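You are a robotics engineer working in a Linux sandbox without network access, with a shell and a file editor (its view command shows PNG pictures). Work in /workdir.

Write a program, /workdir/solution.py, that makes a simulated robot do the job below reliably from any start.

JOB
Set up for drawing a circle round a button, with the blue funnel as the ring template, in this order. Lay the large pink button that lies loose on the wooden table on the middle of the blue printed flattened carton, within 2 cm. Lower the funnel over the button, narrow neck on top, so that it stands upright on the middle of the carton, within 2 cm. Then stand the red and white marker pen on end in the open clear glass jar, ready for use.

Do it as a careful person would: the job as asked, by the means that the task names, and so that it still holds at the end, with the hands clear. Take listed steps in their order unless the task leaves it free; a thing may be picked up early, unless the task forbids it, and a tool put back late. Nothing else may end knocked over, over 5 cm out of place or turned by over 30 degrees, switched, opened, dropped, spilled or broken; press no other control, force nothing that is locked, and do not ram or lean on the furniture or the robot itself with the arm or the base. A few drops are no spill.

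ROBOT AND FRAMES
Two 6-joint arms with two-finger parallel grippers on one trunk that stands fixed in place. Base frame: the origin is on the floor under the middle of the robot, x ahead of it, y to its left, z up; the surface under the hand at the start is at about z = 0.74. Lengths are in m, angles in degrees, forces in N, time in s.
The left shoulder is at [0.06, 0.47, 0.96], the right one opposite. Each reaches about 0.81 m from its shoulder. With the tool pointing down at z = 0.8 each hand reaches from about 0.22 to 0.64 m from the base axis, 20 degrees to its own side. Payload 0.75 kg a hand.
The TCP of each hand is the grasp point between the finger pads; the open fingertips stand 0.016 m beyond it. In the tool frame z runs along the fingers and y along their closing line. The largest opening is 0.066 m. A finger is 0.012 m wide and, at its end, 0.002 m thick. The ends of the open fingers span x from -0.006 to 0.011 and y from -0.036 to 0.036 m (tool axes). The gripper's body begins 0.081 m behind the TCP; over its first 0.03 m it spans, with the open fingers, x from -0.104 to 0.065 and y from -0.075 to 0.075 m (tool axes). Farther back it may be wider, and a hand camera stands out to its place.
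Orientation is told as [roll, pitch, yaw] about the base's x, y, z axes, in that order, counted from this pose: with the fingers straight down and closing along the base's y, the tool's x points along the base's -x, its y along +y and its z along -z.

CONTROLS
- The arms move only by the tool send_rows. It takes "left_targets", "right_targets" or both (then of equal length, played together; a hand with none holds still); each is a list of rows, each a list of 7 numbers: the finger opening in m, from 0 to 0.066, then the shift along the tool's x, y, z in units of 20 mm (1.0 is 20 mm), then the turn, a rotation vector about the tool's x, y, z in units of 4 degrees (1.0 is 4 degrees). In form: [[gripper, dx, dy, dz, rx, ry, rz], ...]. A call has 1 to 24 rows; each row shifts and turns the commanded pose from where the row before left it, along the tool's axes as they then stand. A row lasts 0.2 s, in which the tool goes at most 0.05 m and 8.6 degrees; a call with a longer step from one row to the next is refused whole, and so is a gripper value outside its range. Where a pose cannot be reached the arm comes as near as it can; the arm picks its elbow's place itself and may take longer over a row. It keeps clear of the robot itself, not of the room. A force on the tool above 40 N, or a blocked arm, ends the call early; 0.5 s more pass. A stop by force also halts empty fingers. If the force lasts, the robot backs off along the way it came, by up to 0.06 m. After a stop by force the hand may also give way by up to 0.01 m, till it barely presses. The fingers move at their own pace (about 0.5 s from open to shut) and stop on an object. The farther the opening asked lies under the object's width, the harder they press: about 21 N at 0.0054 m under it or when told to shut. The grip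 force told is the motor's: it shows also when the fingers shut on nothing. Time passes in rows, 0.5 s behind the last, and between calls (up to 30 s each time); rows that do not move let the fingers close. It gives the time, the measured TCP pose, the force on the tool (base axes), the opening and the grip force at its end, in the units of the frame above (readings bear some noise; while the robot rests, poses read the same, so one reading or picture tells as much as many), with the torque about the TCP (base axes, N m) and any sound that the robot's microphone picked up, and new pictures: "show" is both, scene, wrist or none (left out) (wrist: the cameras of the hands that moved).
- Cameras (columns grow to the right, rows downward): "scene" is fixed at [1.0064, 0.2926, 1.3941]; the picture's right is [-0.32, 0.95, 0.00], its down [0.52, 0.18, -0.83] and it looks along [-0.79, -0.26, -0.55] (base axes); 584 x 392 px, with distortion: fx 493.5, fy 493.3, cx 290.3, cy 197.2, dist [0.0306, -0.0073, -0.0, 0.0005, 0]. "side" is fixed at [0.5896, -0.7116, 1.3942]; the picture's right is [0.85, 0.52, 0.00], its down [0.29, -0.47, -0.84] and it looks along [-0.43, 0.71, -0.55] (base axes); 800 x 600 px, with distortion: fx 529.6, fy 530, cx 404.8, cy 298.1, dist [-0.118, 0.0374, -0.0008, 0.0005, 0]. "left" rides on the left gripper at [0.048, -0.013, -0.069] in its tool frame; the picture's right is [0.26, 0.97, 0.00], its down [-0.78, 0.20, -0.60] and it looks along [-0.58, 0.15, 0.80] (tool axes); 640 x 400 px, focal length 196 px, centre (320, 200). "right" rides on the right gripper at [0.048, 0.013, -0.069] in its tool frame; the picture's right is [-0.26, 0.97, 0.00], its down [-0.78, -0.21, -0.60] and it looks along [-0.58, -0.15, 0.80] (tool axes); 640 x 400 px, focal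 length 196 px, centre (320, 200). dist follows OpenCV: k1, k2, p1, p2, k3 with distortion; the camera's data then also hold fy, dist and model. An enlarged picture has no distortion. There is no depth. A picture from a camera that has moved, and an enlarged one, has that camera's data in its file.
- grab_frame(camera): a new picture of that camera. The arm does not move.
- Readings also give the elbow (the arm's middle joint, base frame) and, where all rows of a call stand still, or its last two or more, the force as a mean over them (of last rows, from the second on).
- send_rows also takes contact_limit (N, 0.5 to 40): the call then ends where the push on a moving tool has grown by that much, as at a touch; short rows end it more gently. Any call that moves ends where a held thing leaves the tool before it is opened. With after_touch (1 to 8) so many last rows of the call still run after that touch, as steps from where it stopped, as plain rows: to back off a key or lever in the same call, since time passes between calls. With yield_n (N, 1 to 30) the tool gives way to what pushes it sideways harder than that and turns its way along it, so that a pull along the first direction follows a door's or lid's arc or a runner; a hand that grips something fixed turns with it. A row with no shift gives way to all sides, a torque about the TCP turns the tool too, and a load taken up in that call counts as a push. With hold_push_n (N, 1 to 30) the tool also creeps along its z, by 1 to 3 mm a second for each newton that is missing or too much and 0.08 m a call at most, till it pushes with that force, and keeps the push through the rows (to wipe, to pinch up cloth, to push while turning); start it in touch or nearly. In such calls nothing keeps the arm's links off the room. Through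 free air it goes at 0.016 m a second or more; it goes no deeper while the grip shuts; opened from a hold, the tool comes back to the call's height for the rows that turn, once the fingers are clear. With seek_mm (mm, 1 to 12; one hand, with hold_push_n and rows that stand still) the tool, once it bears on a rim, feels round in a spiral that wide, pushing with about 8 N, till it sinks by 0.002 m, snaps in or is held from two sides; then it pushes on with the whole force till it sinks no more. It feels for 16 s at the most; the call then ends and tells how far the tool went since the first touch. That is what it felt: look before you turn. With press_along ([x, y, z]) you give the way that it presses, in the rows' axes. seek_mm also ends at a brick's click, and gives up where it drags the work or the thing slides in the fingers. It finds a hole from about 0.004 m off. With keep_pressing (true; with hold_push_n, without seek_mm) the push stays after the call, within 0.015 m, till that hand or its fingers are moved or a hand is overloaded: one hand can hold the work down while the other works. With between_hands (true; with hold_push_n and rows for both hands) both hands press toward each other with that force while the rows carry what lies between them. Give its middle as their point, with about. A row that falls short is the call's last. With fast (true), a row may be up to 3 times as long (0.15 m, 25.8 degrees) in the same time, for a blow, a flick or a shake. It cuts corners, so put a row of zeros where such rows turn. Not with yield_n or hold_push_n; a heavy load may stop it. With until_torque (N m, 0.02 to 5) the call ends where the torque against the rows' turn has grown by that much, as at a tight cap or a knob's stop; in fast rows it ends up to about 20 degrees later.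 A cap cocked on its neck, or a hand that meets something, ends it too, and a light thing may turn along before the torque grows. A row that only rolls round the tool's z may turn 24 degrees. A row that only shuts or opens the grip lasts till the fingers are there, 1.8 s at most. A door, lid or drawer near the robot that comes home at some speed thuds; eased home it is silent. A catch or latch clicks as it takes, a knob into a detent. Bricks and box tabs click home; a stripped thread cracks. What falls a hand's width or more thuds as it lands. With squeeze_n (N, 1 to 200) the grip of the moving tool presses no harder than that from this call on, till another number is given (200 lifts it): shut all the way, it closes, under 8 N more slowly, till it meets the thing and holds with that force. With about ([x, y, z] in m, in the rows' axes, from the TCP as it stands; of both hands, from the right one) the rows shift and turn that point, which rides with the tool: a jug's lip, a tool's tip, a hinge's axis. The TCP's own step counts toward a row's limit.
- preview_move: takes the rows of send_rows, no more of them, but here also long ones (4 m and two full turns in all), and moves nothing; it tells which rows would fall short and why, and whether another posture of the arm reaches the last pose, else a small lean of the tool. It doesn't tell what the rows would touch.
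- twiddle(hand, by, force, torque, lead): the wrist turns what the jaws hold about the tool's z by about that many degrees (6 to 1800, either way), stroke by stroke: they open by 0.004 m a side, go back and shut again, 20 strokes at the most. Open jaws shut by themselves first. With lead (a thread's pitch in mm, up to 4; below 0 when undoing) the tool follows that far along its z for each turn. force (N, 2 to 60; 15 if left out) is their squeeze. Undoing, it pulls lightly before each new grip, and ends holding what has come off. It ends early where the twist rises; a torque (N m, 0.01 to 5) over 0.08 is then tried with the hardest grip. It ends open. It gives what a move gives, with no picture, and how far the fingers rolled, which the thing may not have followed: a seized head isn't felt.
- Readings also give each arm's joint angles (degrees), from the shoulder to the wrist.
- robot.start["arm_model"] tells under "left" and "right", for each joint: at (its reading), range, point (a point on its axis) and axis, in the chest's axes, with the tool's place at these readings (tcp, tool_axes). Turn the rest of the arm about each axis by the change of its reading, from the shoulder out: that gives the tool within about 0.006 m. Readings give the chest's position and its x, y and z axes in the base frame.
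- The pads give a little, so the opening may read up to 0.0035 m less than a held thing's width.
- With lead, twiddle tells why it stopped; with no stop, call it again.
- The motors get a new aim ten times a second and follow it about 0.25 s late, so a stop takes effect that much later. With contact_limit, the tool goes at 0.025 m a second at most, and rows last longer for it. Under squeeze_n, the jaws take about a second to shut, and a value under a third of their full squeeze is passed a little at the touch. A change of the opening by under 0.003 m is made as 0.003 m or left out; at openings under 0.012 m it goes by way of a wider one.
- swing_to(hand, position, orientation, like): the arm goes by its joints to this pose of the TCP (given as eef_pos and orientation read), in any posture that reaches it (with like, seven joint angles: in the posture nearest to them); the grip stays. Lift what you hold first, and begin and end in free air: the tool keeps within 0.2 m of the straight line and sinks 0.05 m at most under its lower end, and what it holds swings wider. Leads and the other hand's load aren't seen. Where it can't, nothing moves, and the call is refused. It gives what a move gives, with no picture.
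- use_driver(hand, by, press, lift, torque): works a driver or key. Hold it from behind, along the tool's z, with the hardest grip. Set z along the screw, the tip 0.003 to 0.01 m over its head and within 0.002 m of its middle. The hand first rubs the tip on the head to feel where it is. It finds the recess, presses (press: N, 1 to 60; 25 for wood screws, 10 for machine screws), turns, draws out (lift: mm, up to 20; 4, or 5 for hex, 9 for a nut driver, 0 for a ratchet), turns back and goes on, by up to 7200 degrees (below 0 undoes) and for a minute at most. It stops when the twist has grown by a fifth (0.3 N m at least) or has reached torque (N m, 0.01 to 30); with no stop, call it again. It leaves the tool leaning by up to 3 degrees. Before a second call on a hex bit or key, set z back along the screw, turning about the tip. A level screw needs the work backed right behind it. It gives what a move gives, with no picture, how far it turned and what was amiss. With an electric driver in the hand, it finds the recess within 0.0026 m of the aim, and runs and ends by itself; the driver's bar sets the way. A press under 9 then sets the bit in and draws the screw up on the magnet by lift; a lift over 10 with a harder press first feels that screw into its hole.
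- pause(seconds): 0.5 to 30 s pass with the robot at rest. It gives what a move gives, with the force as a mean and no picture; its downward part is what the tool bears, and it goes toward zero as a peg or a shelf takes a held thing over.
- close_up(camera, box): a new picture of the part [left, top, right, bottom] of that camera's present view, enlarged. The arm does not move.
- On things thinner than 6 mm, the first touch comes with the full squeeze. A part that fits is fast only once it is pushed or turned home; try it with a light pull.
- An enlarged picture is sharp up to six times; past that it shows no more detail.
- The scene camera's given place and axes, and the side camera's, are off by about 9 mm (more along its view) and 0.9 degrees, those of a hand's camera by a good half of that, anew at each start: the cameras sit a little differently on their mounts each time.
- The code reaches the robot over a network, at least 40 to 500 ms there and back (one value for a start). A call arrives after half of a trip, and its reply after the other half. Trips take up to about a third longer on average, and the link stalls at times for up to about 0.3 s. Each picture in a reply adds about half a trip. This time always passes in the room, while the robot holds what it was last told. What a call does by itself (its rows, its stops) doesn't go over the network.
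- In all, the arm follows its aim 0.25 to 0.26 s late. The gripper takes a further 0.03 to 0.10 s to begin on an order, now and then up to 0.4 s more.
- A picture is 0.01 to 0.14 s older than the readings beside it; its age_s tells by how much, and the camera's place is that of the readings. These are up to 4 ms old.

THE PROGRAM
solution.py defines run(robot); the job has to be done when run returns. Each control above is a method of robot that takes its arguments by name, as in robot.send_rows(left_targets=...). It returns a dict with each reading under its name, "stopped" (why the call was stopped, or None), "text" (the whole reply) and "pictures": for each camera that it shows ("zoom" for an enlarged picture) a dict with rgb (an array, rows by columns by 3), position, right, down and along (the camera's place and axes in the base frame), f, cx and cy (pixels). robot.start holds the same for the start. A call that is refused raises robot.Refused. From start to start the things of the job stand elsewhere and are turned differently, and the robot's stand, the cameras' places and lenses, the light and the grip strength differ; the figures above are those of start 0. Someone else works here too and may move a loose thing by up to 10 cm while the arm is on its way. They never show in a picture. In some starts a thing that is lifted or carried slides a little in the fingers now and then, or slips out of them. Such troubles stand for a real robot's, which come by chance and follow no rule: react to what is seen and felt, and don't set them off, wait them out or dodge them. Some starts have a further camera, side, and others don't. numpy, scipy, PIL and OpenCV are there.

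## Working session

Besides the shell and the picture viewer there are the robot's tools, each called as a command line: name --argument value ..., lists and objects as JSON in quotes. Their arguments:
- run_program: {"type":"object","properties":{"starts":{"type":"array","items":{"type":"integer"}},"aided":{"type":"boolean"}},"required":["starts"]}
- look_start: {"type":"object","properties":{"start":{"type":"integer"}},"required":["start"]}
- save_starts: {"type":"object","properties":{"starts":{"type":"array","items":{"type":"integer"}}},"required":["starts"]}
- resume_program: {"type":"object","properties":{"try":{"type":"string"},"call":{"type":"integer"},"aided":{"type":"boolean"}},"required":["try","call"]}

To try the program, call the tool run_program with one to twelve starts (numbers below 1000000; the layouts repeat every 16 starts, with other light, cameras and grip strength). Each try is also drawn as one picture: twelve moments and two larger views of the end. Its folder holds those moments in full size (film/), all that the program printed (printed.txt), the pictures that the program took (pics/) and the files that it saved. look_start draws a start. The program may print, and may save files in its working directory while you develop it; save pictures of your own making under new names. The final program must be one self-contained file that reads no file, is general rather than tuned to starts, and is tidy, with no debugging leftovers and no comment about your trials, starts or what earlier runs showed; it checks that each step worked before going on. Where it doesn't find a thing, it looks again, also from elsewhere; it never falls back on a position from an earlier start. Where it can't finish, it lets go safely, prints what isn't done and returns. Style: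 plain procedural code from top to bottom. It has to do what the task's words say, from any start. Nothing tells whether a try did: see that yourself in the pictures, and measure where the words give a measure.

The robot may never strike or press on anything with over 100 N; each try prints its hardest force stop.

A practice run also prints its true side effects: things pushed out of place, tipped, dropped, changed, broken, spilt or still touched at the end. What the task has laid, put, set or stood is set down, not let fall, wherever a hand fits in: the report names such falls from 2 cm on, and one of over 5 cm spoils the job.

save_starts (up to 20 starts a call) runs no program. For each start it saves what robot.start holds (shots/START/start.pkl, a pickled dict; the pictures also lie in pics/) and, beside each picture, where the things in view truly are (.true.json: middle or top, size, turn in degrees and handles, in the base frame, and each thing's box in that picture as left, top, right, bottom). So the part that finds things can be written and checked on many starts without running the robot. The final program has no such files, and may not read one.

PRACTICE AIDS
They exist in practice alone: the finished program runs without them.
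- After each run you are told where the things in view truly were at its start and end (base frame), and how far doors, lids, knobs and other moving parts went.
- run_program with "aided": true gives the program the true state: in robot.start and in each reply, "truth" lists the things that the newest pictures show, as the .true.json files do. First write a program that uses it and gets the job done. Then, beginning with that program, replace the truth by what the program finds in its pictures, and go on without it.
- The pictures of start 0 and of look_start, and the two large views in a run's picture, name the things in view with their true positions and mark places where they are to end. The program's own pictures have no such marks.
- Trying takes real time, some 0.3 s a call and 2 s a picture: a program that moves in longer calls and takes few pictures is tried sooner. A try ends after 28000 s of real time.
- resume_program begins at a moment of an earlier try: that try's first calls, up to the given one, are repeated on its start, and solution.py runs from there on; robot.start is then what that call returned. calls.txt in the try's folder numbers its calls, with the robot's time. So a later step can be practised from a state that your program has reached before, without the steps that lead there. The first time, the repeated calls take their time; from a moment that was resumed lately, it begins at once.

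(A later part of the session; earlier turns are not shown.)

```bash
cd /workdir; cat dev/src/10_base.py dev/src/20_camera.py
```

```text
"""Lay the button on the carton, lower the funnel over it and stand the pen in the jar.

The wood grain of the table serves as a calibration target: matching it between the
scene camera and the hand cameras gives the errors of the cameras and of the joint
readings. Things are then found by fitting their known shapes to fresh pictures.
Lengths are in metres and angles in degrees.
"""
from itertools import product
from types import SimpleNamespace

import cv2
import numpy as np
from scipy.spatial.transform import Rotation

TABLE = 0.74
UP = np.array([0.0, 0.0, 1.0])
WORK_AREA = (0.15, 0.78, -0.52, 0.60)  # x from, x to, y from, y to

# ---------------------------------------------------------------- geometry


def rot_y(degrees):
    c, s = np.cos(np.radians(degrees)), np.sin(np.radians(degrees))
    return np.array([[c, 0, s], [0, 1, 0], [-s, 0, c]])


def rot_z(degrees):
    c, s = np.cos(np.radians(degrees)), np.sin(np.radians(degrees))
    return np.array([[c, -s, 0], [s, c, 0], [0, 0, 1]])


def rot_vec(degrees):
    return cv2.Rodrigues(np.radians(np.asarray(degrees, float)))[0]


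def turn_of(R):
    return Rotation.from_matrix(R).as_rotvec(degrees=True)


def norm(v):
    return np.linalg.norm(v, axis=-1)


def unit(v):
    return v / np.maximum(norm(v), 1e-9)[..., None]


def heading(v):
    return np.degrees(np.arctan2(v[1], v[0]))


def level(degrees):
    """Horizontal unit vectors with these headings."""
    a = np.radians(degrees)
    return np.stack([np.cos(a), np.sin(a), np.zeros_like(a)], -1)


def at_height(point, z):
    return np.array([point[0], point[1], z])


# ---------------------------------------------------------------- arm kinematics

HANDS = ("right", "left")
MIRROR = {"right": 1, "left": -1}
SHOULDER = {"right": np.array([0.06, -0.47, 0.96]), "left": np.array([0.06, 0.47, 0.96])}
UPPER_ARM = np.array([0.06, 0.0, 0.3])
FOREARM = 0.3
WRIST_TO_TCP = 0.1997
JOINT_MIN = np.array([-100, -80, 24, -160, 16, -168])
JOINT_MAX = np.array([100, 68, 160, 160, 120, 168])


def arm_frames(hand, q):
    """Elbow, wrist, TCP and tool axes for six joint angles."""
    m = MIRROR[hand]
    base = rot_z(m * q[0])
    elbow = SHOULDER[hand] + base @ rot_y(q[1]) @ UPPER_ARM
    forearm = base @ rot_y(q[1] + q[2])
    wrist = elbow + FOREARM * forearm[:, 2]
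    R = forearm @ rot_z(m * q[3]) @ rot_y(q[4]) @ rot_z(m * q[5])
    return elbow, wrist, wrist + WRIST_TO_TCP * R[:, 2], R


def tool_pose(hand, q):
    return arm_frames(hand, q)[2:]


def joints_for(hand, p, R):
    """Joint angles of the elbow-up posture for a tool pose, or None if it is out of reach."""
    m = MIRROR[hand]
    w = p - WRIST_TO_TCP * R[:, 2] - SHOULDER[hand]
    upper, span, out = norm(UPPER_ARM), norm(w), np.hypot(w[0], w[1])
    cosine = (upper ** 2 + span ** 2 - FOREARM ** 2) / (2 * upper * span)
    if abs(cosine) > 1:
        return None
    lean = np.arctan2(out, w[2]) - np.arccos(cosine)
    forearm = np.degrees(np.arctan2(out - upper * np.sin(lean), w[2] - upper * np.cos(lean)))
    shoulder = np.degrees(lean - np.arctan2(UPPER_ARM[0], UPPER_ARM[2]))
    M = (rot_z(heading(w)) @ rot_y(forearm)).T @ R
    q = np.array([m * heading(w), shoulder, forearm - shoulder, m * heading(M[:, 2]),
                  np.degrees(np.arccos(np.clip(M[2, 2], -1, 1))), m * heading((-M[2, 0], M[2, 1]))])
    return q if np.all(q >= JOINT_MIN) and np.all(q <= JOINT_MAX) else None


def tool_axes(azimuth, tilt, flipped=False):
    """Fingers leaning by tilt towards azimuth; the hand camera trails unless flipped."""
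    return rot_z(azimuth) @ rot_y(180 - tilt) @ rot_z(180 if flipped else 0)


# ---------------------------------------------------------------- cameras


def read_joints(reply, hand):
    return np.delete(np.array(reply[hand + "_joint angles"], float), 2)


def new_view(s, camera, picture):
    """A picture with its camera's data, placed as the calibration tells."""
    axes = np.array([picture["right"], picture["down"], picture["along"]], float).T
    view = SimpleNamespace(
        camera=camera, rgb=picture["rgb"], layers=colour_layers(picture["rgb"]),
        f=picture["f"], centre=np.array([picture["cx"], picture["cy"]]),
        told_C=np.array(picture["position"], float), told_R=Rotation.from_matrix(axes).as_matrix(),
        joints=read_joints(s.reply, camera) if camera in HANDS else None)
    view.C, view.R = camera_pose(s.errors, view)
    return view


def camera_pose(errors, view):
    """True place and axes of a view's camera, given the errors of mounts and readings."""
    mount = errors[view.camera + " mount"]
    C, R = view.told_C + view.told_R @ mount[3:], view.told_R @ rot_vec(mount[:3])
    if view.camera in HANDS:
        told_p, told_R = tool_pose(view.camera, view.joints)
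        true_p, true_R = tool_pose(view.camera, view.joints + errors[view.camera + " joints"])
        change = true_R @ told_R.T
        C, R = true_p + change @ (C - told_p), change @ R
    return C + UP * errors["height"], R


def project(view, points):
    local = (points - view.C) @ view.R
    return local[..., :2] / np.maximum(local[..., 2:], 1e-3) * view.f + view.centre


def camera_rays(view, pixels):
    flat = (np.asarray(pixels, float) - view.centre) / view.f
    return np.concatenate([flat, np.ones_like(flat[..., :1])], -1)


def meet_plane(C, rays, z):
    return C + rays * ((z - C[2]) / np.minimum(rays[..., 2], -1e-6))[..., None]


def sample(image, pixels):
    """Image values at an array of pixel positions; zero outside the picture."""
    flat = np.clip(pixels, -9, 9999).astype(np.float32).reshape(-1, 2)
    count = len(flat)
    flat = np.pad(flat, ((0, -count % 1024), (0, 0))).reshape(-1, 1024, 2)
    values = cv2.remap(image, flat, None, cv2.INTER_LINEAR)
    return values.reshape(-1, *image.shape[2:])[:count].reshape(*pixels.shape[:-1], *image.shape[2:])


def grid(area, step, z):
    x, y = np.meshgrid(np.arange(area[0], area[1], step), np.arange(area[2], area[3], step), indexing="ij")
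    return np.stack([x, y, np.full_like(x, z)], -1)


def blur(image, sigma):
    return cv2.GaussianBlur(image.astype(np.float32), (0, 0), sigma)


def grab(s, hand):
    return new_view(s, hand, s.robot.grab_frame(camera=hand)["pictures"][hand])


def enlarge(s, camera, box):
    reply = s.robot.close_up(camera=camera, box=[int(round(edge)) for edge in box])
    return new_view(s, camera, reply["pictures"]["zoom"])


def look_at(s, camera, point, radius):
    """An enlarged picture of a ball round a point, or None if the camera faces elsewhere."""
    view = new_view(s, camera, s.robot.start["pictures"][camera])
    if camera in HANDS:
        p, R = pose_now(s, camera)
        view.C, view.R = p + R @ s.mounts[camera][0], R @ s.mounts[camera][1]
    size = np.array(view.rgb.shape[1::-1])
    depth, middle = (point - view.C) @ view.R[:, 2], project(view, point)
    if depth < 0.02 or np.any(middle < 0) or np.any(middle > size):
        return None
    half = np.clip(view.f * radius * norm(point - view.C) / depth ** 2 / size[1], 1 / 12, 1 / 2) * size
    middle = np.clip(middle, half, size - half)
    return enlarge(s, camera, [*(middle - half), *(middle + half)])


def colour_layers(rgb):
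    """How far each pixel has the colours of the table and of the things, and how dark it is."""
    smooth = cv2.GaussianBlur(rgb, (0, 0), 0.6)
    hue, saturation, value = cv2.cvtColor(smooth, cv2.COLOR_RGB2HSV).transpose(2, 0, 1)
    masks = {
        "wood": (hue >= 8) & (hue <= 27) & (saturation > 50) & (value > 65),
        "teal": (hue >= 80) & (hue <= 104) & (saturation > 55) & (value > 45),
        "blue": (hue >= 106) & (hue <= 125) & (saturation > 85) & (value > 45),
        "pink": (hue >= 150) & (hue <= 177) & (saturation > 55) & (value > 90),
        "red": ((hue >= 172) | (hue <= 6)) & (saturation > 100) & (value > 55),
        "white": (saturation < 60) & (value > 115),
    }
    layers = {colour: blur(mask, 0.8) for colour, mask in masks.items()}
    layers["shade"] = -np.log(smooth[..., :2].sum(-1, dtype=np.float32) + 20)
    return layers


# ---------------------------------------------------------------- calibration on the wood grain

MAP_STEP = 0.0015
MAP_POINTS = grid(WORK_AREA, MAP_STEP, TABLE)
ERROR_SPREADS = {
    "height": np.array([0.003]),
    "scene mount": np.array([0.6] * 3 + [0.008] * 3),
    "right mount": np.array([0.4] * 3 + [0.004] * 3),
    "left mount": np.array([0.4] * 3 + [0.004] * 3),
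    "right joints": np.array([0.7, 0.5, 0.7, 2.0, 2.5, 2.5]),
    "left joints": np.array([0.7, 0.5, 0.7, 2.0, 2.5, 2.5]),
}


def grain_from_above(view):
    """The fine pattern of the bare wood in a view, laid on the map, and where it is valid."""
    wood = (view.layers["wood"] > 0.5).astype(np.uint8)
    kernel = np.ones((5, 5), np.uint8)
    wood = cv2.erode(cv2.morphologyEx(wood, cv2.MORPH_CLOSE, kernel), kernel, borderValue=0)
    tone, wood = sample(np.dstack([view.layers["shade"], wood]), project(view, MAP_POINTS)).transpose(2, 0, 1)
    valid = (wood > 0.99).astype(np.float32)
    fine, coarse = (blur(tone * valid, sigma) / (blur(valid, sigma) + 1e-6) for sigma in (1, 5))
    return np.tanh((fine - coarse) / 0.04) * valid, valid


def make_map(s, tiles):
    total = weight = 0
    for tile in tiles:
        grain, valid = grain_from_above(tile)
        inside = cv2.distanceTransform(valid.astype(np.uint8), cv2.DIST_L2, 3)
        total, weight = total + grain * inside, weight + inside
    s.map = SimpleNamespace(grain=total / (weight + 1e-6), valid=weight > 0, C=tiles[0].C, R=tiles[0].R)


def match_grain(s, view, search, stride, half=17):
    """Rays of the view, in its camera's axes, and the map points that show the same wood."""
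    grain, valid = grain_from_above(view)
    usable = s.map.valid & (cv2.blur(valid, (2 * half + 1,) * 2) > 0.8)
    usable &= norm(MAP_POINTS - view.C) < 2.2 * (view.C[2] - TABLE)
    padded, grain = np.pad(s.map.grain, half + search), np.pad(grain, half)
    seen, mapped = [], []
    for i, j in np.argwhere(usable[::stride, ::stride]) * stride:
        size = 2 * half + 1
        fit = cv2.matchTemplate(padded[i:i + size + 2 * search, j:j + size + 2 * search],
                                grain[i:i + size, j:j + size], cv2.TM_CCOEFF_NORMED)
        a, b = np.unravel_index(fit.argmax(), fit.shape)
        if fit[a, b] > 0.4 and 0 < min(a, b) and max(a, b) < 2 * search:
            before, after = fit[[a - 1, a], [b, b - 1]], fit[[a + 1, a], [b, b + 1]]
            shift = np.array([a, b]) - search + (after - before) / (4 * fit[a, b] - 2 * (after + before) + 1e-6)
            seen.append(MAP_POINTS[i, j])
            mapped.append(MAP_POINTS[i, j] + np.append(shift * MAP_STEP, 0))
    return (np.reshape(seen, (-1, 3)) - view.C) @ view.R, np.reshape(mapped, (-1, 3))


def jacobian(misfit, x):
    base = misfit(x)
    return base, np.stack([(misfit(x + 1e-3 * step) - base) / 1e-3 for step in np.eye(len(x))], -1)


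def gauss_newton(miss, slope, x, weight):
    """One step towards less miss in weighted points; x counts in units of its own spread."""
    A = (slope * weight[:, None, None]).reshape(-1, len(x))
    return x - np.linalg.solve(A.T @ A + np.eye(len(x)), A.T @ (miss * weight[:, None]).ravel() + x)


def robust_fit(misfit, x, tolerances):
    for tolerance in tolerances:
        miss, slope = jacobian(misfit, x)
        x = gauss_newton(miss, slope, x, 1 / (1 + (norm(miss) / tolerance) ** 2 / 2) / tolerance)
    return x


def register(s, view):
    """Match a hand camera's view with the map and keep the matches that agree on one pose."""
    random = np.random.default_rng(0)
    trial = SimpleNamespace(**vars(view))
    for search, stride, tolerance in ((38, 16, 0.003), (8, 12, 0.0015), (4, 12, 0.001)):
        rays, points = match_grain(s, trial, search, stride)
        if len(rays) < 15:
            return False

        def pose(x):
            return trial.C + 0.02 * x[3:], rot_vec(3 * x[:3]) @ trial.R

        def misfit(x):
            C, R = pose(x)
            return (meet_plane(C, rays @ R.T, TABLE) - points)[:, :2]

        x = np.zeros(6)
        miss, slope = jacobian(misfit, x)
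        picks = [random.choice(len(rays), 3, replace=False) for _ in range(200)]
        guesses = [gauss_newton(miss[k], slope[k], x, np.full(3, 1 / tolerance)) for k in picks]
        x = max(guesses, key=lambda guess: np.sum(norm(miss + slope @ guess) < 2 * tolerance))
        x = robust_fit(misfit, x, [tolerance] * 5)
        good = np.flatnonzero(norm(misfit(x)) < 2 * tolerance)
        trial.C, trial.R = pose(x)
    if len(good) < max(25, len(rays) / 2):
        return False
    good = random.permutation(good)[:40]
    s.matches.append((view, rays[good], (points[good] - s.map.C) @ s.map.R))
    return True


def adjust_errors(s):
    """Find the errors of mounts and joint readings that best explain all matches so far."""
    spreads = np.concatenate(list(ERROR_SPREADS.values()))
    cuts = np.cumsum([len(spread) for spread in ERROR_SPREADS.values()])[:-1]

    def errors_of(x):
        return dict(zip(ERROR_SPREADS, np.split(x * spreads, cuts)))

    def misfit(x):
        errors = errors_of(x)
        scene_C, scene_R = camera_pose(errors, s.scene)
        parts = []
        for view, rays, scene_rays in s.matches:
            C, R = camera_pose(errors, view)
            parts.append(meet_plane(C, rays @ R.T, TABLE) - meet_plane(scene_C, scene_rays @ scene_R.T, TABLE))
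        return np.concatenate(parts)[:, :2]

    x = robust_fit(misfit, np.concatenate(list(s.errors.values())) / spreads, (0.02, 0.005, 0.002, 0.002))
    s.errors = errors_of(x)
    return np.median(norm(misfit(x)))
```

```bash
cd /workdir; cat dev/src/30_find.py dev/src/40_motion.py
```

```text
# ---------------------------------------------------------------- finding the things
# A thing's outline is a list of (colour, points, outward normals). Its coordinates run along
# the thing's axis, across the line of sight, and towards the camera (upwards for the carton).


def arc(colour, along, radius, start=-180, end=165, count=24, outward=1):
    angles = np.radians(np.linspace(start, end, count))
    normals = np.stack([np.zeros(count), np.sin(angles), np.cos(angles)], -1)
    return colour, normals * radius + (along, 0, 0), normals * outward


def line(colour, start, end, normal, count):
    return colour, np.linspace(start, end, count), np.tile(unit(np.array(normal, float)), (count, 1))


def flanks(colour, start, end, radius, count):
    return [line(colour, (start, side * radius, 0), (end, side * radius, 0), (0, side, 0), count) for side in (-1, 1)]


def band(colour, along, direction):
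    return line(colour, (along, -0.004, 0.008), (along, 0.004, 0.008), (direction, 0, 0), 3)


BUTTON_RADIUS, BUTTON_HEIGHT = 0.0105, 0.004
CARTON_LENGTH, CARTON_WIDTH, CARTON_HEIGHT = 0.279, 0.138, 0.004
FUNNEL_RADIUS, NECK_RADIUS, FUNNEL_HEIGHT = 0.065, 0.028, 0.075
PEN_RADIUS, PEN_LENGTH = 0.009, 0.135
JAR_RADIUS, JAR_HEIGHT, JAR_FLOOR = 0.04, 0.131, 0.007

THINGS = {
    "carton": SimpleNamespace(
        height=CARTON_HEIGHT, lying=True, step=0.014, tint="teal", sure=0.42,
        outline=flanks("teal", -0.125, 0.125, CARTON_WIDTH / 2, 12)
        + [line("teal", (end * CARTON_LENGTH / 2, -0.058, 0), (end * CARTON_LENGTH / 2, 0.058, 0), (end, 0, 0), 10)
           for end in (-1, 1)]),
    "button": SimpleNamespace(
        height=0, lying=False, step=0.004, tint="pink", sure=0.7,
        outline=[arc("pink", BUTTON_HEIGHT / 2, BUTTON_RADIUS)]),
    "funnel": SimpleNamespace(
        height=0, lying=False, step=0.008, tint="blue", sure=0.42,
        outline=[arc("blue", 0.0, FUNNEL_RADIUS, -75, 75, 12), arc("blue", 0.005, FUNNEL_RADIUS, 85, 125, 4),
                 arc("blue", 0.005, FUNNEL_RADIUS, -125, -85, 4), arc("blue", FUNNEL_HEIGHT, NECK_RADIUS, 90, 270, 10)]),
    "pen": SimpleNamespace(
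        height=PEN_RADIUS, lying=True, step=0.007, tint="red", sure=0.55,
        outline=flanks("red", 0.026, 0.06, PEN_RADIUS, 5) + flanks("white", -0.052, 0.013, PEN_RADIUS, 6)
        + [band("red", 0.021, -1), band("white", 0.019, 1), band("white", -0.059, -1), band("red", -0.059, 1)]),
    "jar": SimpleNamespace(
        height=0, lying=False, step=0.005, tint="wood", sure=0.42,
        outline=flanks("shade", 0.012, 0.122, 0.0395, 10)
        + [arc("shade", 0.003, 0.041, -70, 70, 10), arc("shade", JAR_HEIGHT, 0.0355, -55, 55, 6, outward=-1)]),
}


def outline_fit(view, name, places, axes, gap):
    """For each pose, how clearly the colours change within gap of the thing's outline (up to 1)."""
    across = unit(np.cross(axes, UP if name == "carton" else view.C - places))
    frames = np.stack([axes, across, np.cross(across, axes)], -2)
    fits = []
    for colour, points, normals in THINGS[name].outline:
        pixels = [project(view, places[:, None] + (points + side * gap * normals) @ frames) for side in (-1, 1)]
        inner, outer = (sample(view.layers[colour], probe) for probe in pixels)
        if colour == "shade":
            on_wood = np.minimum(*(sample(view.layers["wood"], probe) for probe in pixels))
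            fits.append(np.tanh((inner - outer) / 0.15) * (on_wood > 0.9))
        else:
            fits.append(inner - outer)
    if name == "jar":
        fits[0] = fits[1] = np.minimum(fits[0], fits[1]) * 0.7 + (fits[0] + fits[1]) * 0.15
    return np.concatenate(fits, -1).mean(-1)


def best_fit(views, name, poses_of, guesses, step):
    """Refine the likeliest of some guesses (rows of lengths). Tells the pose and its fit in each view."""
    def total(rows, gap):
        return sum(outline_fit(view, name, *poses_of(rows), max(gap, 0.002)) for view in views)

    scores = np.concatenate([total(guesses[k:k + 5000], 0.7 * step) for k in range(0, len(guesses), 5000)])
    moves = np.array(list(np.ndindex(*[5] * guesses.shape[1]))) - 2
    results = []
    for _ in range(4):
        row = guesses[scores.argmax()]
        scores[norm(guesses - row) < 3 * step] = -np.inf
        for fine in step / 2 ** np.arange(1, 6):
            row = row + fine * moves[total(row + fine * moves, 1.5 * fine).argmax()]
        results.append(row)
    place, axis = poses_of(np.array(results)[[total(np.array(results), 0.003).argmax()]])
    fits = np.array([outline_fit(view, name, place, axis, 0.003)[0] for view in views])
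    return SimpleNamespace(place=place[0], axis=axis[0], fits=fits)


def ground(s, points, border=0.0):
    """Height of the table or the carton under points."""
    if "carton" not in s.things:
        return np.full(points.shape[:-1], TABLE)
    carton = s.things["carton"]
    offsets = points - carton.place
    inside = ((np.abs(offsets @ carton.axis) < CARTON_LENGTH / 2 + border)
              & (np.abs(offsets @ np.cross(UP, carton.axis)) < CARTON_WIDTH / 2 + border))
    return TABLE + CARTON_HEIGHT * inside


def square(middle, half):
    return middle[0] - half, middle[0] + half, middle[1] - half, middle[1] + half


def find_resting(s, views, name, area):
    """The best pose of a thing that rests on the table or the carton within an area, or None."""
    thing = THINGS[name]
    spots = grid(area, thing.step, TABLE + thing.height)
    tinted = np.max([sample(view.layers[thing.tint], project(view, spots)) for view in views], 0) > 0.5
    guesses = spots[cv2.dilate(tinted.astype(np.uint8), np.ones((13, 13), np.uint8)) > 0][:, :2]
    if len(guesses) == 0:
        return None
    lever = 0.13 if name == "carton" else 0.06
    if thing.lying:
        turns = np.arange(0, (1 if name == "carton" else 2) * np.pi * lever, thing.step)
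        guesses = np.column_stack([np.repeat(guesses, len(turns), 0), np.tile(turns, len(guesses))])

    def poses_of(rows):
        places = np.pad(rows[:, :2], ((0, 0), (0, 1)))
        places[:, 2] = thing.height + (TABLE if name == "carton" else ground(s, places))
        return places, level(np.degrees(rows[:, 2] / lever)) if thing.lying else np.tile(UP, (len(rows), 1))

    return best_fit(views, name, poses_of, guesses, thing.step)


def notice(s, views, name, area):
    """Note where a thing rests if the views show it clearly, or partly where it was last seen."""
    found, before = find_resting(s, views, name, area) if views else None, s.things.get(name)
    if found is None:
        return False
    unmoved = before is not None and norm(found.place - before.place) < 0.006
    if found.fits.max() < THINGS[name].sure * (0.5 if unmoved else 1):
        return False
    s.things[name] = found
    return True


def find_held_pen(s, views):
    """The pen's pose after it has slid or turned between the fingers, or None if it is not seen."""
    p, R = pose_now(s, s.grip.hand)

    def poses_of(rows):
        turns = Rotation.from_rotvec(np.outer(rows[:, 2] / 0.08, (0, 1, 0)))
        places = turns.apply(s.grip.place) + np.outer(rows[:, 0], (1, 0, 0)) + np.outer(rows[:, 1], (0, 0, 1))
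        return p + places @ R.T, turns.apply(s.grip.axis) @ R.T

    guesses = (np.array(list(np.ndindex(13, 13, 25))) - (6, 6, 12)) * 0.005
    found = best_fit(views, "pen", poses_of, guesses, 0.005)
    return found if found.fits.max() > 0.35 else None


def find_pen_in_jar(s, views):
    """The pose of the pen if it stands on either end in the jar, else None."""
    floor = s.things["jar"].place + UP * JAR_FLOOR
    guesses = (np.array(list(np.ndindex(9, 9, 9, 9))) - 4) * 0.007
    for cap in (1, -1):
        def poses_of(rows):
            feet, tops = (np.pad(part, ((0, 0), (0, 1))) for part in (rows[:, :2], rows[:, 2:]))
            axes = unit(tops + UP * 0.128 - feet)
            return floor + feet + axes * PEN_LENGTH / 2, axes * cap

        found = best_fit(views, "pen", poses_of, guesses, 0.007)
        if found.fits.max() > THINGS["pen"].sure:
            return found
    return None


# ---------------------------------------------------------------- moving the arms

OPEN = 0.066
PARKED = np.array([55.0, -44.0, 121.0, 0.0, 80.0, 0.0])


def joints_now(s, hand):
    return read_joints(s.reply, hand) + s.errors[hand + " joints"]


def true_pose(s, hand, q):
    p, R = tool_pose(hand, q)
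    return p + UP * s.errors["height"], R


def pose_now(s, hand):
    return true_pose(s, hand, joints_now(s, hand))


def reach(s, hand, p, R):
    return joints_for(hand, p - UP * s.errors["height"], R)


def friction_band(hand, q):
    """How far each joint's command leads its reading while the joint falls and while it rises."""
    reach = norm((tool_pose(hand, q)[0] - SHOULDER[hand])[:2])
    return (np.array([-0.15, min(0.4 - 3.6 * reach, -0.3), -0.5, -0.25, -0.35, -0.15]),
            np.array([0.15, 0.85 - 0.9 * reach, 0.3, 0.25, 0.35, 0.15]))


def follow(s, hand, path, step=0.03, boost=0.9, rest=1, **options):
    """Run through a list of joint angles, leading each joint by its friction. False if stopped."""
    q, lead = joints_now(s, hand), s.lead[hand]
    start, offset = q, s.errors[hand + " joints"]
    aim, rows, travel = tool_pose(hand, q - offset + lead), [], np.zeros(6)
    for goal in path:
        change = goal - q
        low, high = friction_band(hand, goal)
        needed = np.where(change > 0, high, low)
        lead = lead + (needed - lead) * boost * np.clip(np.abs(change) / 0.08 - 0.5, 0, 1)
        travel = np.where(travel * change > 0, travel + change, change)
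        q, command = goal, goal - offset + lead
        p, R = tool_pose(hand, command)
        shift, turn = p - aim[0], turn_of(aim[1].T @ R)
        count = int(max(norm(shift) / step, norm(turn) / min(8, 250 * step))) + 1
        for k in range(count):
            axes = aim[1] @ rot_vec(turn * k / count)
            rows.append([s.opening[hand], *(axes.T @ shift / count / 0.02), *(turn / count / 4)])
        aim = p, R
    rows += [[s.opening[hand], 0, 0, 0, 0, 0, 0]] * rest
    for first in range(0, len(rows), 24):
        batch = np.round(rows[first:first + 24], 5).tolist()
        s.reply = s.robot.send_rows(**{hand + "_targets": batch}, **options)
        if s.reply["stopped"]:
            s.lead[hand] = np.zeros(6)
            return False
    low, high = friction_band(hand, q)
    lead = np.clip(command - read_joints(s.reply, hand), low, high)
    s.lead[hand] = np.where(np.abs(travel) > 3, np.where(travel > 0, high, low), lead)
    return True


def joint_line(a, b, step=4.0):
    return list(np.linspace(a, b, int(np.abs(b - a).max() / step) + 2)[1:])
```

```bash
cd /workdir; cat dev/src/45_clear.py dev/src/50_plan.py
```

```text
# ---------------------------------------------------------------- keeping clear
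# Shapes are rows of x, y, z and a radius, in tool axes.

CLUTTER_AREA, CLUTTER_STEP = (0.33, 0.9, -0.7, 0.8), 0.01


def finger_points(z, across):
    """Points of a shut finger's inner and outer face at these depths, so many across."""
    x = np.linspace(np.interp(z, (-0.055, 0.016), (-0.027, -0.002)),
                    np.interp(z, (-0.052, -0.037, 0.016), (0.028, 0.019, 0.008)), across)
    faces = (np.interp(z, (-0.058, 0.016), (0.008, 0)), np.interp(z, (-0.045, -0.02, 0.016), (0.028, 0.019, 0.002)))
    return [np.stack(np.broadcast_arrays(x, y, z), -1).reshape(-1, 3) for y in faces]


def block(start, end, half_width):
    """Points that fill the gripper's width along a line of (x, z)."""
    spine = np.linspace(start, end, int(norm(np.subtract(end, start)) / 0.02) + 2)
    return [(x, y, z) for x, z in spine for y in np.linspace(-half_width, half_width, int(half_width / 0.012) + 2)]


def with_radius(points, radius):
    return np.column_stack([points, np.full(len(points), radius)])


FINGER = np.vstack(finger_points(np.linspace(0.016, -0.072, 23), 2))
PAD = finger_points(np.linspace(0.016, -0.01, 53), 41)[0] * (1, 0, 1)
BODY = np.vstack([
    with_radius(block((-0.018, -0.073), (0.018, -0.073), 0.076) + block((-0.036, -0.098), (0.03, -0.098), 0.076)
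                + block((0.04, -0.071), (0.065, -0.071), 0.03) + block((0.065, -0.094), (0.03, -0.11), 0.03)
                + block((-0.101, -0.094), (-0.045, -0.118), 0.024) + block((-0.115, -0.119), (-0.074, -0.138), 0.024),
                0.007),
    with_radius(np.linspace((0, 0, -0.12), (0, 0, -WRIST_TO_TCP), 5), 0.042)])


def hand_shape(opening, grip=None):
    """The gripper at this opening, with the thing that it holds."""
    finger = FINGER + (0, opening / 2, 0)
    parts = [with_radius(finger, 0), with_radius(finger * (1, -1, 1), 0), BODY]
    if grip and grip.name == "pen":
        along = np.linspace(-1, 1, 10) * (PEN_LENGTH / 2 - PEN_RADIUS)
        parts.append(with_radius(grip.place + np.outer(along, grip.axis), PEN_RADIUS))
    if grip and grip.name == "funnel":
        spokes = Rotation.from_rotvec(np.outer(range(0, 360, 15), grip.axis), degrees=True).apply((0, 1, 0))
        parts.append(with_radius(grip.place + FUNNEL_RADIUS * spokes, 0))
    return np.vstack(parts)


def gaps_to(name, thing, points):
    """Rough distances from points to the funnel, the pen or the wall of the jar."""
    offsets = points - thing.place
    out, up = norm(offsets[..., :2]), offsets[..., 2]
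    if name == "jar":
        return np.maximum(np.abs(out - JAR_RADIUS + 0.002) - 0.002, up - JAR_HEIGHT)
    if name == "funnel":
        return np.minimum(np.maximum(out - NECK_RADIUS, up - FUNNEL_HEIGHT),
                          np.maximum(out - FUNNEL_RADIUS, (out + up - FUNNEL_HEIGHT) * 0.7))
    along = np.clip(offsets @ thing.axis, -PEN_LENGTH / 2, PEN_LENGTH / 2)
    return norm(offsets - along[..., None] * thing.axis) - PEN_RADIUS


def map_clutter(s, views):
    """How high other things may stand at each spot: up to where some view sees wood behind them."""
    spots = grid(CLUTTER_AREA, CLUTTER_STEP, TABLE)
    cells = spots + np.arange(0.005, 0.2, 0.02)[:, None, None, None] * UP
    clear = np.max([sample(view.layers["wood"], project(view, cells)) for view in views], 0) > 0.9
    known = ground(s, spots, 0.02) > TABLE
    for name, radius in (("button", 0.025), ("funnel", 0.09), ("pen", 0.085)):
        known |= norm((spots - s.things[name].place)[..., :2]) < radius
    heights = np.where(known, 0, 0.02 * np.sum(np.cumsum(clear, 0) == 0, 0)).astype(np.float32)
    s.clutter = cv2.dilate(cv2.medianBlur(heights, 3), np.ones((3, 3), np.uint8))


def clutter_height(s, points):
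    return sample(s.clutter, (points[..., 1::-1] - CLUTTER_AREA[2::-2]) / CLUTTER_STEP)


def clearance(s, hand, q, shape, spare=None):
    """Least height of the hand over the ground, and least distance to all else but one thing."""
    elbow, wrist, p, R = arm_frames(hand, q)
    points = np.vstack([p + shape[:, :3] @ R.T, np.linspace(wrist, elbow, 8)]) + UP * s.errors["height"]
    radii = np.append(shape[:, 3], np.full(8, 0.04))
    gaps = [gaps_to(name, thing, points) for name, thing in s.things.items()
            if name in ("funnel", "pen", "jar") and name != spare]
    gaps.append(np.maximum(points[:, 0] - 0.175, points[:, 2] - 0.83))
    for side in HANDS:
        out = norm((points - SHOULDER[side])[:, :2])
        gaps += [np.maximum(out - 0.1, points[:, 2] - 0.88), np.maximum(out - 0.06, points[:, 2] - 1.0)]
        if side != hand:
            p_other, R_other = pose_now(s, side)
            gaps.append(norm(points - p_other + 0.1 * R_other[:, 2]) - 0.135)
    floor = np.maximum(ground(s, points, 0.003), TABLE + clutter_height(s, points))
    return np.min(points[:, 2] - floor - radii), np.min(np.min(gaps, 0) - radii)


def vertical_line(s, hand, p, R, rise):
    """Joint angles from a pose straight up by rise, as far as the arm follows."""
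    path = []
    for z in np.linspace(0, rise, int(abs(rise) / 0.01) + 2):
        q = reach(s, hand, p + UP * z, R)
        if q is None or (path and np.abs(q - path[-1]).max() > 20):
            break
        path.append(q)
    return path


def route(s, hand, goal, shape):
    """The lowest way to a posture that keeps clear: straight up, across, and straight down."""
    start = joints_now(s, hand)
    up, down = ([q] + vertical_line(s, hand, *true_pose(s, hand, q), 0.25)[1:] for q in (start, goal))
    tops = [(a, b) for a in range(0, len(up), 3) for b in range(0, len(down), 3)]
    for margin in (0.024, 0.012, 0.004):
        for via in ([], [PARKED]):
            for a, b in sorted(tops, key=sum):
                corners = [up[a], *via, down[b]]
                across = [q for leg in zip(corners, corners[1:]) for q in joint_line(*leg, 3.0)]
                if all(min(clearance(s, hand, q, shape)) > margin for q in [up[a]] + across):
                    return up[1:a + 1] + across + down[:b][::-1]
    return None


# ---------------------------------------------------------------- choosing grasps and placings

HOVER = 0.05
JAR_HOVER = JAR_HEIGHT - JAR_FLOOR + 0.035
ON_THE_MIDDLE = 0.012
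# Heights of the lowest fingertip corner and of the contact over the thing's ground; widths as read when held.
GRASPS = {
    "button": SimpleNamespace(tips=(0.0,), contact=0.002, opening=0.038, squeeze=200, widths=(0.014, 0.024)),
    "funnel": SimpleNamespace(tips=(0.052,), contact=0.056, opening=OPEN, squeeze=14, widths=(0.045, 0.06)),
    "pen": SimpleNamespace(tips=(0.001, 0.005), contact=0.009, opening=0.038, squeeze=200, widths=(0.012, 0.023)),
}
PEN_RELEASE = 0.029


def is_on_middle(s, name):
    return name in s.things and norm((s.things[name].place - s.things["carton"].place)[:2]) < ON_THE_MIDDLE


def rate(s, hand, p, R, hover, shape, cost, spare=None):
    """A pose as a plan, with a cost for tight spots and awkward postures; None if it won't do."""
    low, high = reach(s, hand, p, R), reach(s, hand, p + UP * hover, R)
    if low is None or high is None or np.abs(high - low).max() > 60:
        return None
    height, room = clearance(s, hand, low, shape, spare)
    if height < -0.001 or room < (0.001 if hover == JAR_HOVER else 0.004):
        return None
    slack = np.min([low - JOINT_MIN, high - JOINT_MIN, JOINT_MAX - low, JOINT_MAX - high])
    cost += 0.015 / (0.003 + min(room, 0.04)) + 6 / (3 + min(slack, 25)) + np.abs(high - joints_now(s, hand)).sum() / 250
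    return SimpleNamespace(hand=hand, p=p, R=R, hover=hover, above=high, cost=cost)


def by_cost(plans):
    return sorted((plan for plan in plans if plan), key=lambda plan: plan.cost)


def grasp_plans(s, name, at_an_end):
    """Ways to grip a thing, cheapest first. The pen is gripped aslant near an end to go into the jar."""
    thing, grasp = s.things[name], GRASPS[name]
    if name != "pen":
        ways = [(thing.place, azimuth, tilt, tilt / 25) for azimuth in range(0, 360, 15) for tilt in range(0, 46, 5)]
    elif at_an_end:
        ways = [(thing.place + thing.axis * end * (PEN_LENGTH / 2 - 0.013), heading(-end * thing.axis), tilt,
                 0.5 * (end < 0)) for end in (1, -1) for tilt in (50, 45, 40)]
    else:
        ways = [(thing.place + thing.axis * along, heading(end * thing.axis), tilt, tilt / 25 + abs(along) * 30)
                for along in (0, -0.025, 0.025, -0.05, 0.05) for end in (1, -1) for tilt in (0, 15, 30, 45)]
    shape, plans = hand_shape(grasp.opening), []
    for (spot, azimuth, tilt, cost), tips, flipped in product(ways, grasp.tips, (False, True)):
        R = tool_axes(azimuth, tilt, flipped)
        pad = PAD @ R.T
        lift = tips - pad[:, 2].min()
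        contact = pad[np.abs(pad[:, 2] + lift - grasp.contact) < 0.0015].mean(0)
        p = at_height(spot - contact, ground(s, thing.place) + lift)
        for hand in HANDS:
            plan = rate(s, hand, p, R, HOVER, shape, cost + 0.5 * flipped + 250 * (tips - grasp.tips[0]), name)
            if plan:
                plan.grip = SimpleNamespace(name=name, hand=hand, place=R.T @ (thing.place - p), axis=R.T @ thing.axis)
                plan.opening = grasp.opening
                plans.append(plan)
    return by_cost(plans)


def turned_up(direction):
    """Tool orientations that bring a direction in tool axes upright."""
    upright = Rotation.align_vectors([UP], [direction])[0].as_matrix()
    return [rot_z(yaw) @ upright for yaw in range(0, 360, 10)]


def resting_plans(s, grip, spot):
    """Ways to set the held thing down on a spot as it lay before, cheapest first."""
    up = grip.axis
    if grip.name == "pen":
        up = np.cross((0, 1, 0), grip.axis) * np.sign(grip.axis[0])
    place = at_height(spot, ground(s, spot) + THINGS[grip.name].height)
    shape = hand_shape(GRASPS[grip.name].opening, grip)
    plans = []
    for R in turned_up(up):
        p = place - R @ grip.place
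        p[2] = max(p[2], ground(s, spot) - (PAD @ R[2]).min())
        plans.append(rate(s, grip.hand, p, R, HOVER, shape, 0))
    return by_cost(plans)


def goal_plans(s, grip):
    """Ways to bring the held thing to where the job wants it, cheapest first."""
    if grip.name == "funnel" and not is_on_middle(s, "button"):
        return []
    if grip.name != "pen":
        return resting_plans(s, grip, s.things["carton"].place)
    middle = s.things["jar"].place + UP * (JAR_FLOOR + PEN_LENGTH / 2)
    shape = hand_shape(PEN_RELEASE, grip)
    return by_cost(rate(s, grip.hand, middle + level(heading(R[:, 2])) * aside + UP * short - R @ grip.place, R,
                        JAR_HOVER, shape, 60 * aside + 400 * short)
                   for R in turned_up(grip.axis * np.sign(-grip.place @ grip.axis))
                   for aside, short in ((0.008, 0), (0.014, 0), (0.014, 0.005)))


def direct_grasp(s, name):
    """The best grasp from which the same hand can bring the thing to its goal, or None."""
    others = SimpleNamespace(**{**vars(s), "things": {k: v for k, v in s.things.items() if k != name}})
    best, least = None, np.inf
    for plan in grasp_plans(s, name, True):
        if plan.cost + 0.5 > least:
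            break
        placings = goal_plans(others, plan.grip)
        if placings and plan.cost + placings[0].cost < least:
            best, least = plan, plan.cost + placings[0].cost
    return best


def aside_plan(s, grip):
    """A way to set the held thing down on bare table, where possible so that a direct grasp follows."""
    radius = {"button": 0.05, "funnel": 0.085, "pen": 0.08}[grip.name]
    here, fallback = pose_now(s, grip.hand)[0], None
    for spot in sorted(grid((0.38, 0.56, -0.35, 0.46), 0.04, TABLE).reshape(-1, 3), key=lambda spot: norm(spot - here)):
        patch = spot + np.vstack([level(np.arange(0, 360, 20)) * radius * part for part in (0.3, 0.65, 1)])
        if np.any(ground(s, patch) + clutter_height(s, patch) > TABLE) or any(
                gaps_to(name, s.things[name], patch).min() < 0.015 for name in ("funnel", "pen", "jar") if name in s.things):
            continue
        for plan in resting_plans(s, grip, spot)[:36 if grip.name == "pen" else 1]:
            fallback = fallback or plan
            laid = SimpleNamespace(place=plan.p + plan.R @ grip.place, axis=plan.R @ grip.axis)
            onward = direct_grasp(SimpleNamespace(**{**vars(s), "things": {**s.things, grip.name: laid}}), grip.name)
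            if onward and onward.cost < 2.5:
                return plan
    return fallback
```

```bash
cd /workdir; cat dev/src/55_act.py dev/src/60_job.py; cat dev/build.py; cat dev/tests/rec.py dev/tests/job.py
```

```text
# ---------------------------------------------------------------- picking and placing


class Trouble(Exception):
    """A step did not go as planned."""


def move(s, hand, path, **options):
    if not follow(s, hand, path, **options):
        raise Trouble(s.reply["stopped"])


def holds(s):
    """Whether the fingers still have the thing between them."""
    narrowest, widest = GRASPS[s.grip.name].widths
    return narrowest < s.reply[s.grip.hand + "_grip_width"] < widest


def set_fingers(s, hand, opening, **options):
    s.opening[hand] = opening
    s.reply = s.robot.send_rows(**{hand + "_targets": [[opening, 0, 0, 0, 0, 0, 0]] * 3}, **options)


def travel(s, hand, goal):
    if np.abs(goal - joints_now(s, hand)).max() < 0.5:
        return
    grip = s.grip if s.grip and s.grip.hand == hand else None
    path = route(s, hand, goal, hand_shape(GRASPS[grip.name].opening if grip else s.opening[hand], grip))
    if path is None:
        raise Trouble(f"there is no clear way for the {hand} arm")
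    move(s, hand, path, step=0.02 if grip else 0.03, rest=2)
    if grip and not holds(s):
        raise Trouble(f"the {grip.name} slipped out")


def watch(s, hand, point):
    """Draw an idle hand back to where its camera looks at a point."""
    q = PARKED.copy()
    q[0] = MIRROR[hand] * heading(point - SHOULDER[hand])
    q[4] = np.degrees(np.arccos(unit(point - arm_frames(hand, q)[1])[2])) - q[1] - q[2]
    if np.abs(q - joints_now(s, hand)).max() > 8:
        travel(s, hand, q)


def look(s, point, radius):
    views = [look_at(s, camera, point, radius) for camera in ("scene",) + HANDS]
    return [view for view in views if view]


def look_again(s, names, views=()):
    """Bring the places of things up to date, looking closer where needed. Tells which were not seen."""
    unseen = []
    for name in names:
        place = s.things[name].place
        area = square(place, 0.2 if name == "pen" else 0.14)
        if not notice(s, views, name, area) and not notice(s, look(s, place + UP * 0.03, 0.16), name, area):
            unseen.append(name)
    return unseen


def things_near(s, point):
    return [name for name, thing in s.things.items() if name != "button" and norm((thing.place - point)[:2]) < 0.3]


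def approach(s, plan_of, check):
    """Hover over the planned pose and look again, until the plan agrees with what is seen."""
    plan = plan_of()
    for _ in range(6):
        if plan is None:
            raise Trouble("no arm can reach the place")
        watch(s, next(hand for hand in HANDS if hand != plan.hand), plan.p)
        if not s.grip:
            set_fingers(s, plan.hand, plan.opening)
        travel(s, plan.hand, plan.above)
        check(plan)
        before, plan = plan, plan_of()
        if plan and norm(plan.p - before.p) < 0.008 and norm(turn_of(plan.R.T @ before.R)) < 4:
            return plan
    raise Trouble("the place keeps changing")


def lower(s, plan, beyond):
    """Go down from hovering in short, guarded steps. Tells how far above the plan's pose the hand ends."""
    hand = plan.hand
    heights = [*np.arange(plan.hover - 0.008, 0.035, -0.03), 0.03, 0.02, 0.012, 0.005, -beyond]
    for k, height in enumerate(heights):
        path = [reach(s, hand, plan.p + UP * height, plan.R)]
        guard = {"contact_limit": 12} if k else {}
        moved = follow(s, hand, path, step=0.005, rest=0, **guard)
        if s.grip and not holds(s):
            raise Trouble(f"the {s.grip.name} slipped out")
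        left = pose_now(s, hand)[0][2] - plan.p[2]
        if left - height > (0.008 if moved else 0.004) and k:
            break
    return left


def rise(s, hand, height):
    path = vertical_line(s, hand, *pose_now(s, hand), height)[1:]
    if path:
        move(s, hand, path, step=0.01)


def pick_up(s, name):
    def plan_of():
        return direct_grasp(s, name) or next(iter(grasp_plans(s, name, False)), None)

    def check(plan):
        views = look(s, s.things[name].place + UP * 0.02, 0.18)
        if name in look_again(s, dict.fromkeys([name, *things_near(s, plan.p)]), views):
            raise Trouble(f"the {name} is not where it was")

    plan = approach(s, plan_of, check)
    if lower(s, plan, 0.002 if name == "button" else 0) > 0.004:
        raise Trouble(f"the fingers met something on their way to the {name}")
    set_fingers(s, plan.hand, 0, squeeze_n=GRASPS[name].squeeze)
    p, R = pose_now(s, plan.hand)
    thing = s.things.pop(name)
    place = R.T @ (thing.place - p)
    s.grip = plan.grip
    s.grip.place = np.array([place[0], 0, place[2]])
    if not holds(s):
        raise Trouble(f"the fingers missed the {name}")
    rise(s, plan.hand, HOVER)


def let_go(s, plan):
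    """Lower the held thing till it rests, open the fingers and lift them off."""
    grip, into_jar = s.grip, plan.hover == JAR_HOVER
    if lower(s, plan, 0.001) > 0.018:
        raise Trouble(f"the {grip.name} met something on its way down")
    p, R = pose_now(s, grip.hand)
    set_fingers(s, grip.hand, PEN_RELEASE if into_jar else GRASPS[grip.name].opening)
    s.grip = None
    s.pen_in_jar = into_jar
    if not into_jar:
        s.things[grip.name] = SimpleNamespace(place=p + R @ grip.place, axis=R @ grip.axis)
    rise(s, grip.hand, HOVER)


def put_down(s):
    """Bring the held thing to its goal, or else to a spot from where it can be taken up better."""
    grip = s.grip

    def plan_of():
        return next(iter(goal_plans(s, grip)), None) or aside_plan(s, grip)

    def check(plan):
        target = "jar" if grip.name == "pen" else "carton"
        views = look(s, plan.p, 0.2)
        if target in look_again(s, dict.fromkeys([target, *things_near(s, plan.p)]), views):
            raise Trouble(f"the {target} is not where it was")
        if grip.name == "pen":
            p, R = pose_now(s, grip.hand)
            pen = find_held_pen(s, look(s, p + R @ grip.place, 0.1))
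            if pen is None:
                raise Trouble("the pen is not seen in the hand")
            grip.place, grip.axis = R.T @ (pen.place - p), R.T @ pen.axis

    let_go(s, approach(s, plan_of, check))


# ---------------------------------------------------------------- survey

SURVEY_POSTURES = np.array([
    [50, 40, 55, -35, 85, -150],
    [65, 15, 95, -40, 75, -35],
    [15, 5, 105, 25, 80, -10],
    [15, 40, 50, 35, 95, 105],
    [25, 35, 65, 35, 60, 160],
], float)


def scene_tiles(s):
    """Enlarged pictures of those ninths of the scene camera's view that show the work area."""
    height, width = s.scene.rgb.shape[:2]
    cells = np.floor(project(s.scene, grid(WORK_AREA, 0.02, TABLE)).reshape(-1, 2) / (width / 3, height / 3))
    tiles = []
    for column, row in np.ndindex(3, 3):
        if np.sum(np.all(cells == (column, row), axis=1)) >= 20:
            box = (np.array([column, row] * 2) + (-0.04, -0.04, 1.04, 1.04)) / 3
            tiles.append(enlarge(s, "scene", np.clip(box, 0, 1) * (width, height, width, height)))
    return tiles


def new_state(robot):
    s = SimpleNamespace(robot=robot, reply=robot.start, matches=[], things={}, grip=None, pen_in_jar=False,
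                        errors={name: np.zeros_like(spread) for name, spread in ERROR_SPREADS.items()},
                        lead={hand: np.zeros(6) for hand in HANDS}, opening={hand: OPEN for hand in HANDS})
    s.scene = new_view(s, "scene", robot.start["pictures"]["scene"])
    s.mounts = {}
    for hand in HANDS:
        view, (p, R) = new_view(s, hand, robot.start["pictures"][hand]), pose_now(s, hand)
        s.mounts[hand] = R.T @ (view.C - p), R.T @ view.R
    return s


def survey(s):
    """Pictures from the scene camera and from both hands in their survey postures."""
    tiles = scene_tiles(s)
    views = []
    for hand in HANDS:
        for q in SURVEY_POSTURES:
            move(s, hand, joint_line(joints_now(s, hand), q), rest=2)
            views.append(grab(s, hand))
        move(s, hand, joint_line(joints_now(s, hand), PARKED))
    return tiles, views


def get_ready(s):
    """Calibrate cameras and arms, find the things and map what else stands about."""
    for hand in HANDS:
        move(s, hand, joint_line(joints_now(s, hand), PARKED))
    tiles, views = survey(s)
    make_map(s, tiles)
    for view in views:
        register(s, view)
    if adjust_errors(s) > 0.002:
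        raise Trouble("the cameras do not agree")
    views += tiles + [grab(s, hand) for hand in HANDS]
    for view in views + [s.scene]:
        view.C, view.R = camera_pose(s.errors, view)
    for name in THINGS:
        if not notice(s, views, name, WORK_AREA):
            search(s, name)
    map_clutter(s, views)


def search(s, name):
    """Look for a thing all over the table, first from where the cameras are, then from elsewhere."""
    s.things.pop(name, None)
    for thorough in (False, True):
        views = sum(survey(s), []) if thorough else scene_tiles(s) + [grab(s, hand) for hand in HANDS]
        found = find_resting(s, views, name, WORK_AREA)
        if found and notice(s, views + look(s, found.place + UP * 0.03, 0.13), name, square(found.place, 0.07)):
            return
    raise Trouble(f"the {name} is not to be seen")


def locate(s, names):
    """Know afresh where these things are."""
    views = look(s, np.array([0.45, 0.05, TABLE]), 0.45)
    for name in names:
        if name not in s.things or look_again(s, [name], views):
            search(s, name)


def next_thing(s):
    """Look the table over and tell the first thing that is not yet where the job wants it."""
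    locate(s, ["carton", "funnel", "jar"])
    if "button" not in s.things or norm(s.things["button"].place - s.things["funnel"].place) > FUNNEL_RADIUS:
        locate(s, ["button"])
    if s.pen_in_jar:
        s.pen_in_jar = find_pen_in_jar(s, look(s, s.things["jar"].place + UP * 0.07, 0.11)) is not None
    if not s.pen_in_jar:
        locate(s, ["pen"])
    for name in ("button", "funnel"):
        if not is_on_middle(s, name):
            return name
    return None if s.pen_in_jar else "pen"


def clear_hands(s):
    """Set down what is still held, and draw both hands back."""
    if s.grip and holds(s):
        plan = aside_plan(s, s.grip)
        travel(s, plan.hand, plan.above)
        let_go(s, plan)
    if s.grip:
        set_fingers(s, s.grip.hand, GRASPS[s.grip.name].opening)
        s.grip = None
    for hand in HANDS:
        travel(s, hand, PARKED)


def run(robot):
    s = new_state(robot)
    get_ready(s)
    for _ in range(14):
        name = next_thing(s)
        if name is None:
            print("Done.")
            return
        try:
            pick_up(s, name)
            put_down(s)
        except Trouble as trouble:
            print(f"Trying again: {trouble}")
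        clear_hands(s)
import sys,glob
src=''.join(open(f).read() for f in sorted(glob.glob('/workdir/dev/src/*.py')))
open('/workdir/dev/sol.py','w').write(src)
if len(sys.argv)>1 and sys.argv[1]!='final':
    src+=open('/workdir/dev/tests/rec.py').read()+open(f'/workdir/dev/tests/{sys.argv[1]}.py').read()
if len(sys.argv)>1: open('/workdir/solution.py','w').write(src)


# ======== DEV RECORDER
import pickle, time, traceback
class Rec:
    def __init__(self, robot):
        self.r=robot; self.start=robot.start; self.Refused=robot.Refused; self.log=[('start',{},robot.start)]
    def __getattr__(self, name):
        def call(**kw):
            out=getattr(self.r,name)(**kw); self.log.append((name,kw,{k:v for k,v in out.items() if k!='text'})); return out
        return call
np.set_printoptions(suppress=True,linewidth=200,precision=4)
NAMES={'button':'large button','carton':'blue flattened carton','funnel':'wide funnel','pen':'marker pen','jar':'glass storage jar'}
DEV=SimpleNamespace(rec=None,last={},dump=[])
def _t(s): return '%5.0f #%d'%(s.reply['t'],len(DEV.rec.log)-1)
def _wrap(name,after=None,before=None):
    f=globals()[name]
    def g(*a,**k):
        if before: before(*a,**k)
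        r=f(*a,**k)
        if after: after(r,*a,**k)
        return r
    globals()[name]=g
def _desc(p): return '%s p %s az %.0f tilt %.0f flip %d cost %.1f'%(p.hand,p.p,heading(p.R[:,2]),np.degrees(np.arccos(min(1,-p.R[2,2]))),p.R[2,0]>1e-6,p.cost)
def _notice_b(s,views,name,area): DEV.last['before']=s.things.get(name)
def _notice(r,s,views,name,area):
    f=DEV.last['found']; b=DEV.last['before']
    moved=norm(f.place-b.place)*1000 if f and b else -1
    if views and (not r or moved>2.5 or moved<0 or f.fits.max()<THINGS[name].sure*1.15):
        print(_t(s),'  notice',name,r,f and f.place,'hd %.0f'%heading(f.axis) if f else '','moved %.1f'%moved,f and np.round(f.fits if len(views)<5 else f.fits.max(),2))
def _found(r,*a): DEV.last['found']=r
_wrap('find_resting',_found); _wrap('notice',_notice,_notice_b)
def _follow(r,s,hand,path,**k):
    if not r: print(_t(s),'  STOP',s.reply['stopped'],pose_now(s,hand)[0])
    if DEV.last.get('plan'):
        P=DEV.last['plan']; p,R=pose_now(s,hand); e=(p-P.p)*1000; g=true_pose(s,hand,path[-1])[0]
        DEV.last['trace'].append('%.0f:(%.1f %.1f %.1f|%.0f)'%((g[2]-P.p[2])*1000,e[0],e[1],(p-g)[2]*1000,s.reply[hand+'_ft_force'][2]))
_wrap('follow',_follow)
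def _lower_b(s,plan,beyond): DEV.last['plan']=plan; DEV.last['trace']=[]; print(_t(s),'lower',_desc(plan))
def _lower(r,s,plan,beyond): DEV.last['plan']=None; print('      ',' '.join(DEV.last['trace']),'left %.1f'%(r*1000))
_wrap('lower',_lower,_lower_b)
_wrap('set_fingers',lambda r,s,h,o,**k: (o==0 or s.grip) and print(_t(s),'  fingers',o,s.reply[h+'_grip_width'],s.reply[h+'_grip_force'],pose_now(s,h)[0]))
_wrap('next_thing',lambda r,s: print(_t(s),'NEXT',r,' '.join('%s %.1f'%(n,1000*norm((s.things[n].place-s.things['carton'].place)[:2])) for n in ('button','funnel'))))
_wrap('adjust_errors',lambda r,s: print('misfit %.4f matches %d height %.1f'%(r,len(s.matches),s.errors['height'][0]*1000)))
def _held(r,s,views):
    p,R=pose_now(s,s.grip.hand)
    print(_t(s),'  held pen',r and (R.T@(r.place-p)-s.grip.place)*1000,r and 'turn %.1f'%np.degrees(np.arcsin(np.cross(s.grip.axis,R.T@r.axis)[1])),r and np.round(r.fits,2))
_wrap('find_held_pen',_held)
_wrap('find_pen_in_jar',lambda r,s,v: print(_t(s),'  pen in jar',r and ((r.place-s.things['jar'].place)*1000,'lean %.0f'%np.degrees(np.arccos(abs(r.axis[2]))),np.round(r.fits,2))))
_wrap('search',before=lambda s,n: print(_t(s),'  SEARCH',n))
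_run=run
def run(robot):
    DEV.rec=Rec(robot)
    try: _run(DEV.rec)
    finally: pickle.dump([(n,k,{a:b for a,b in r.items() if a!='pictures'}) for n,k,r in DEV.rec.log],open('log.pkl','wb'))
```

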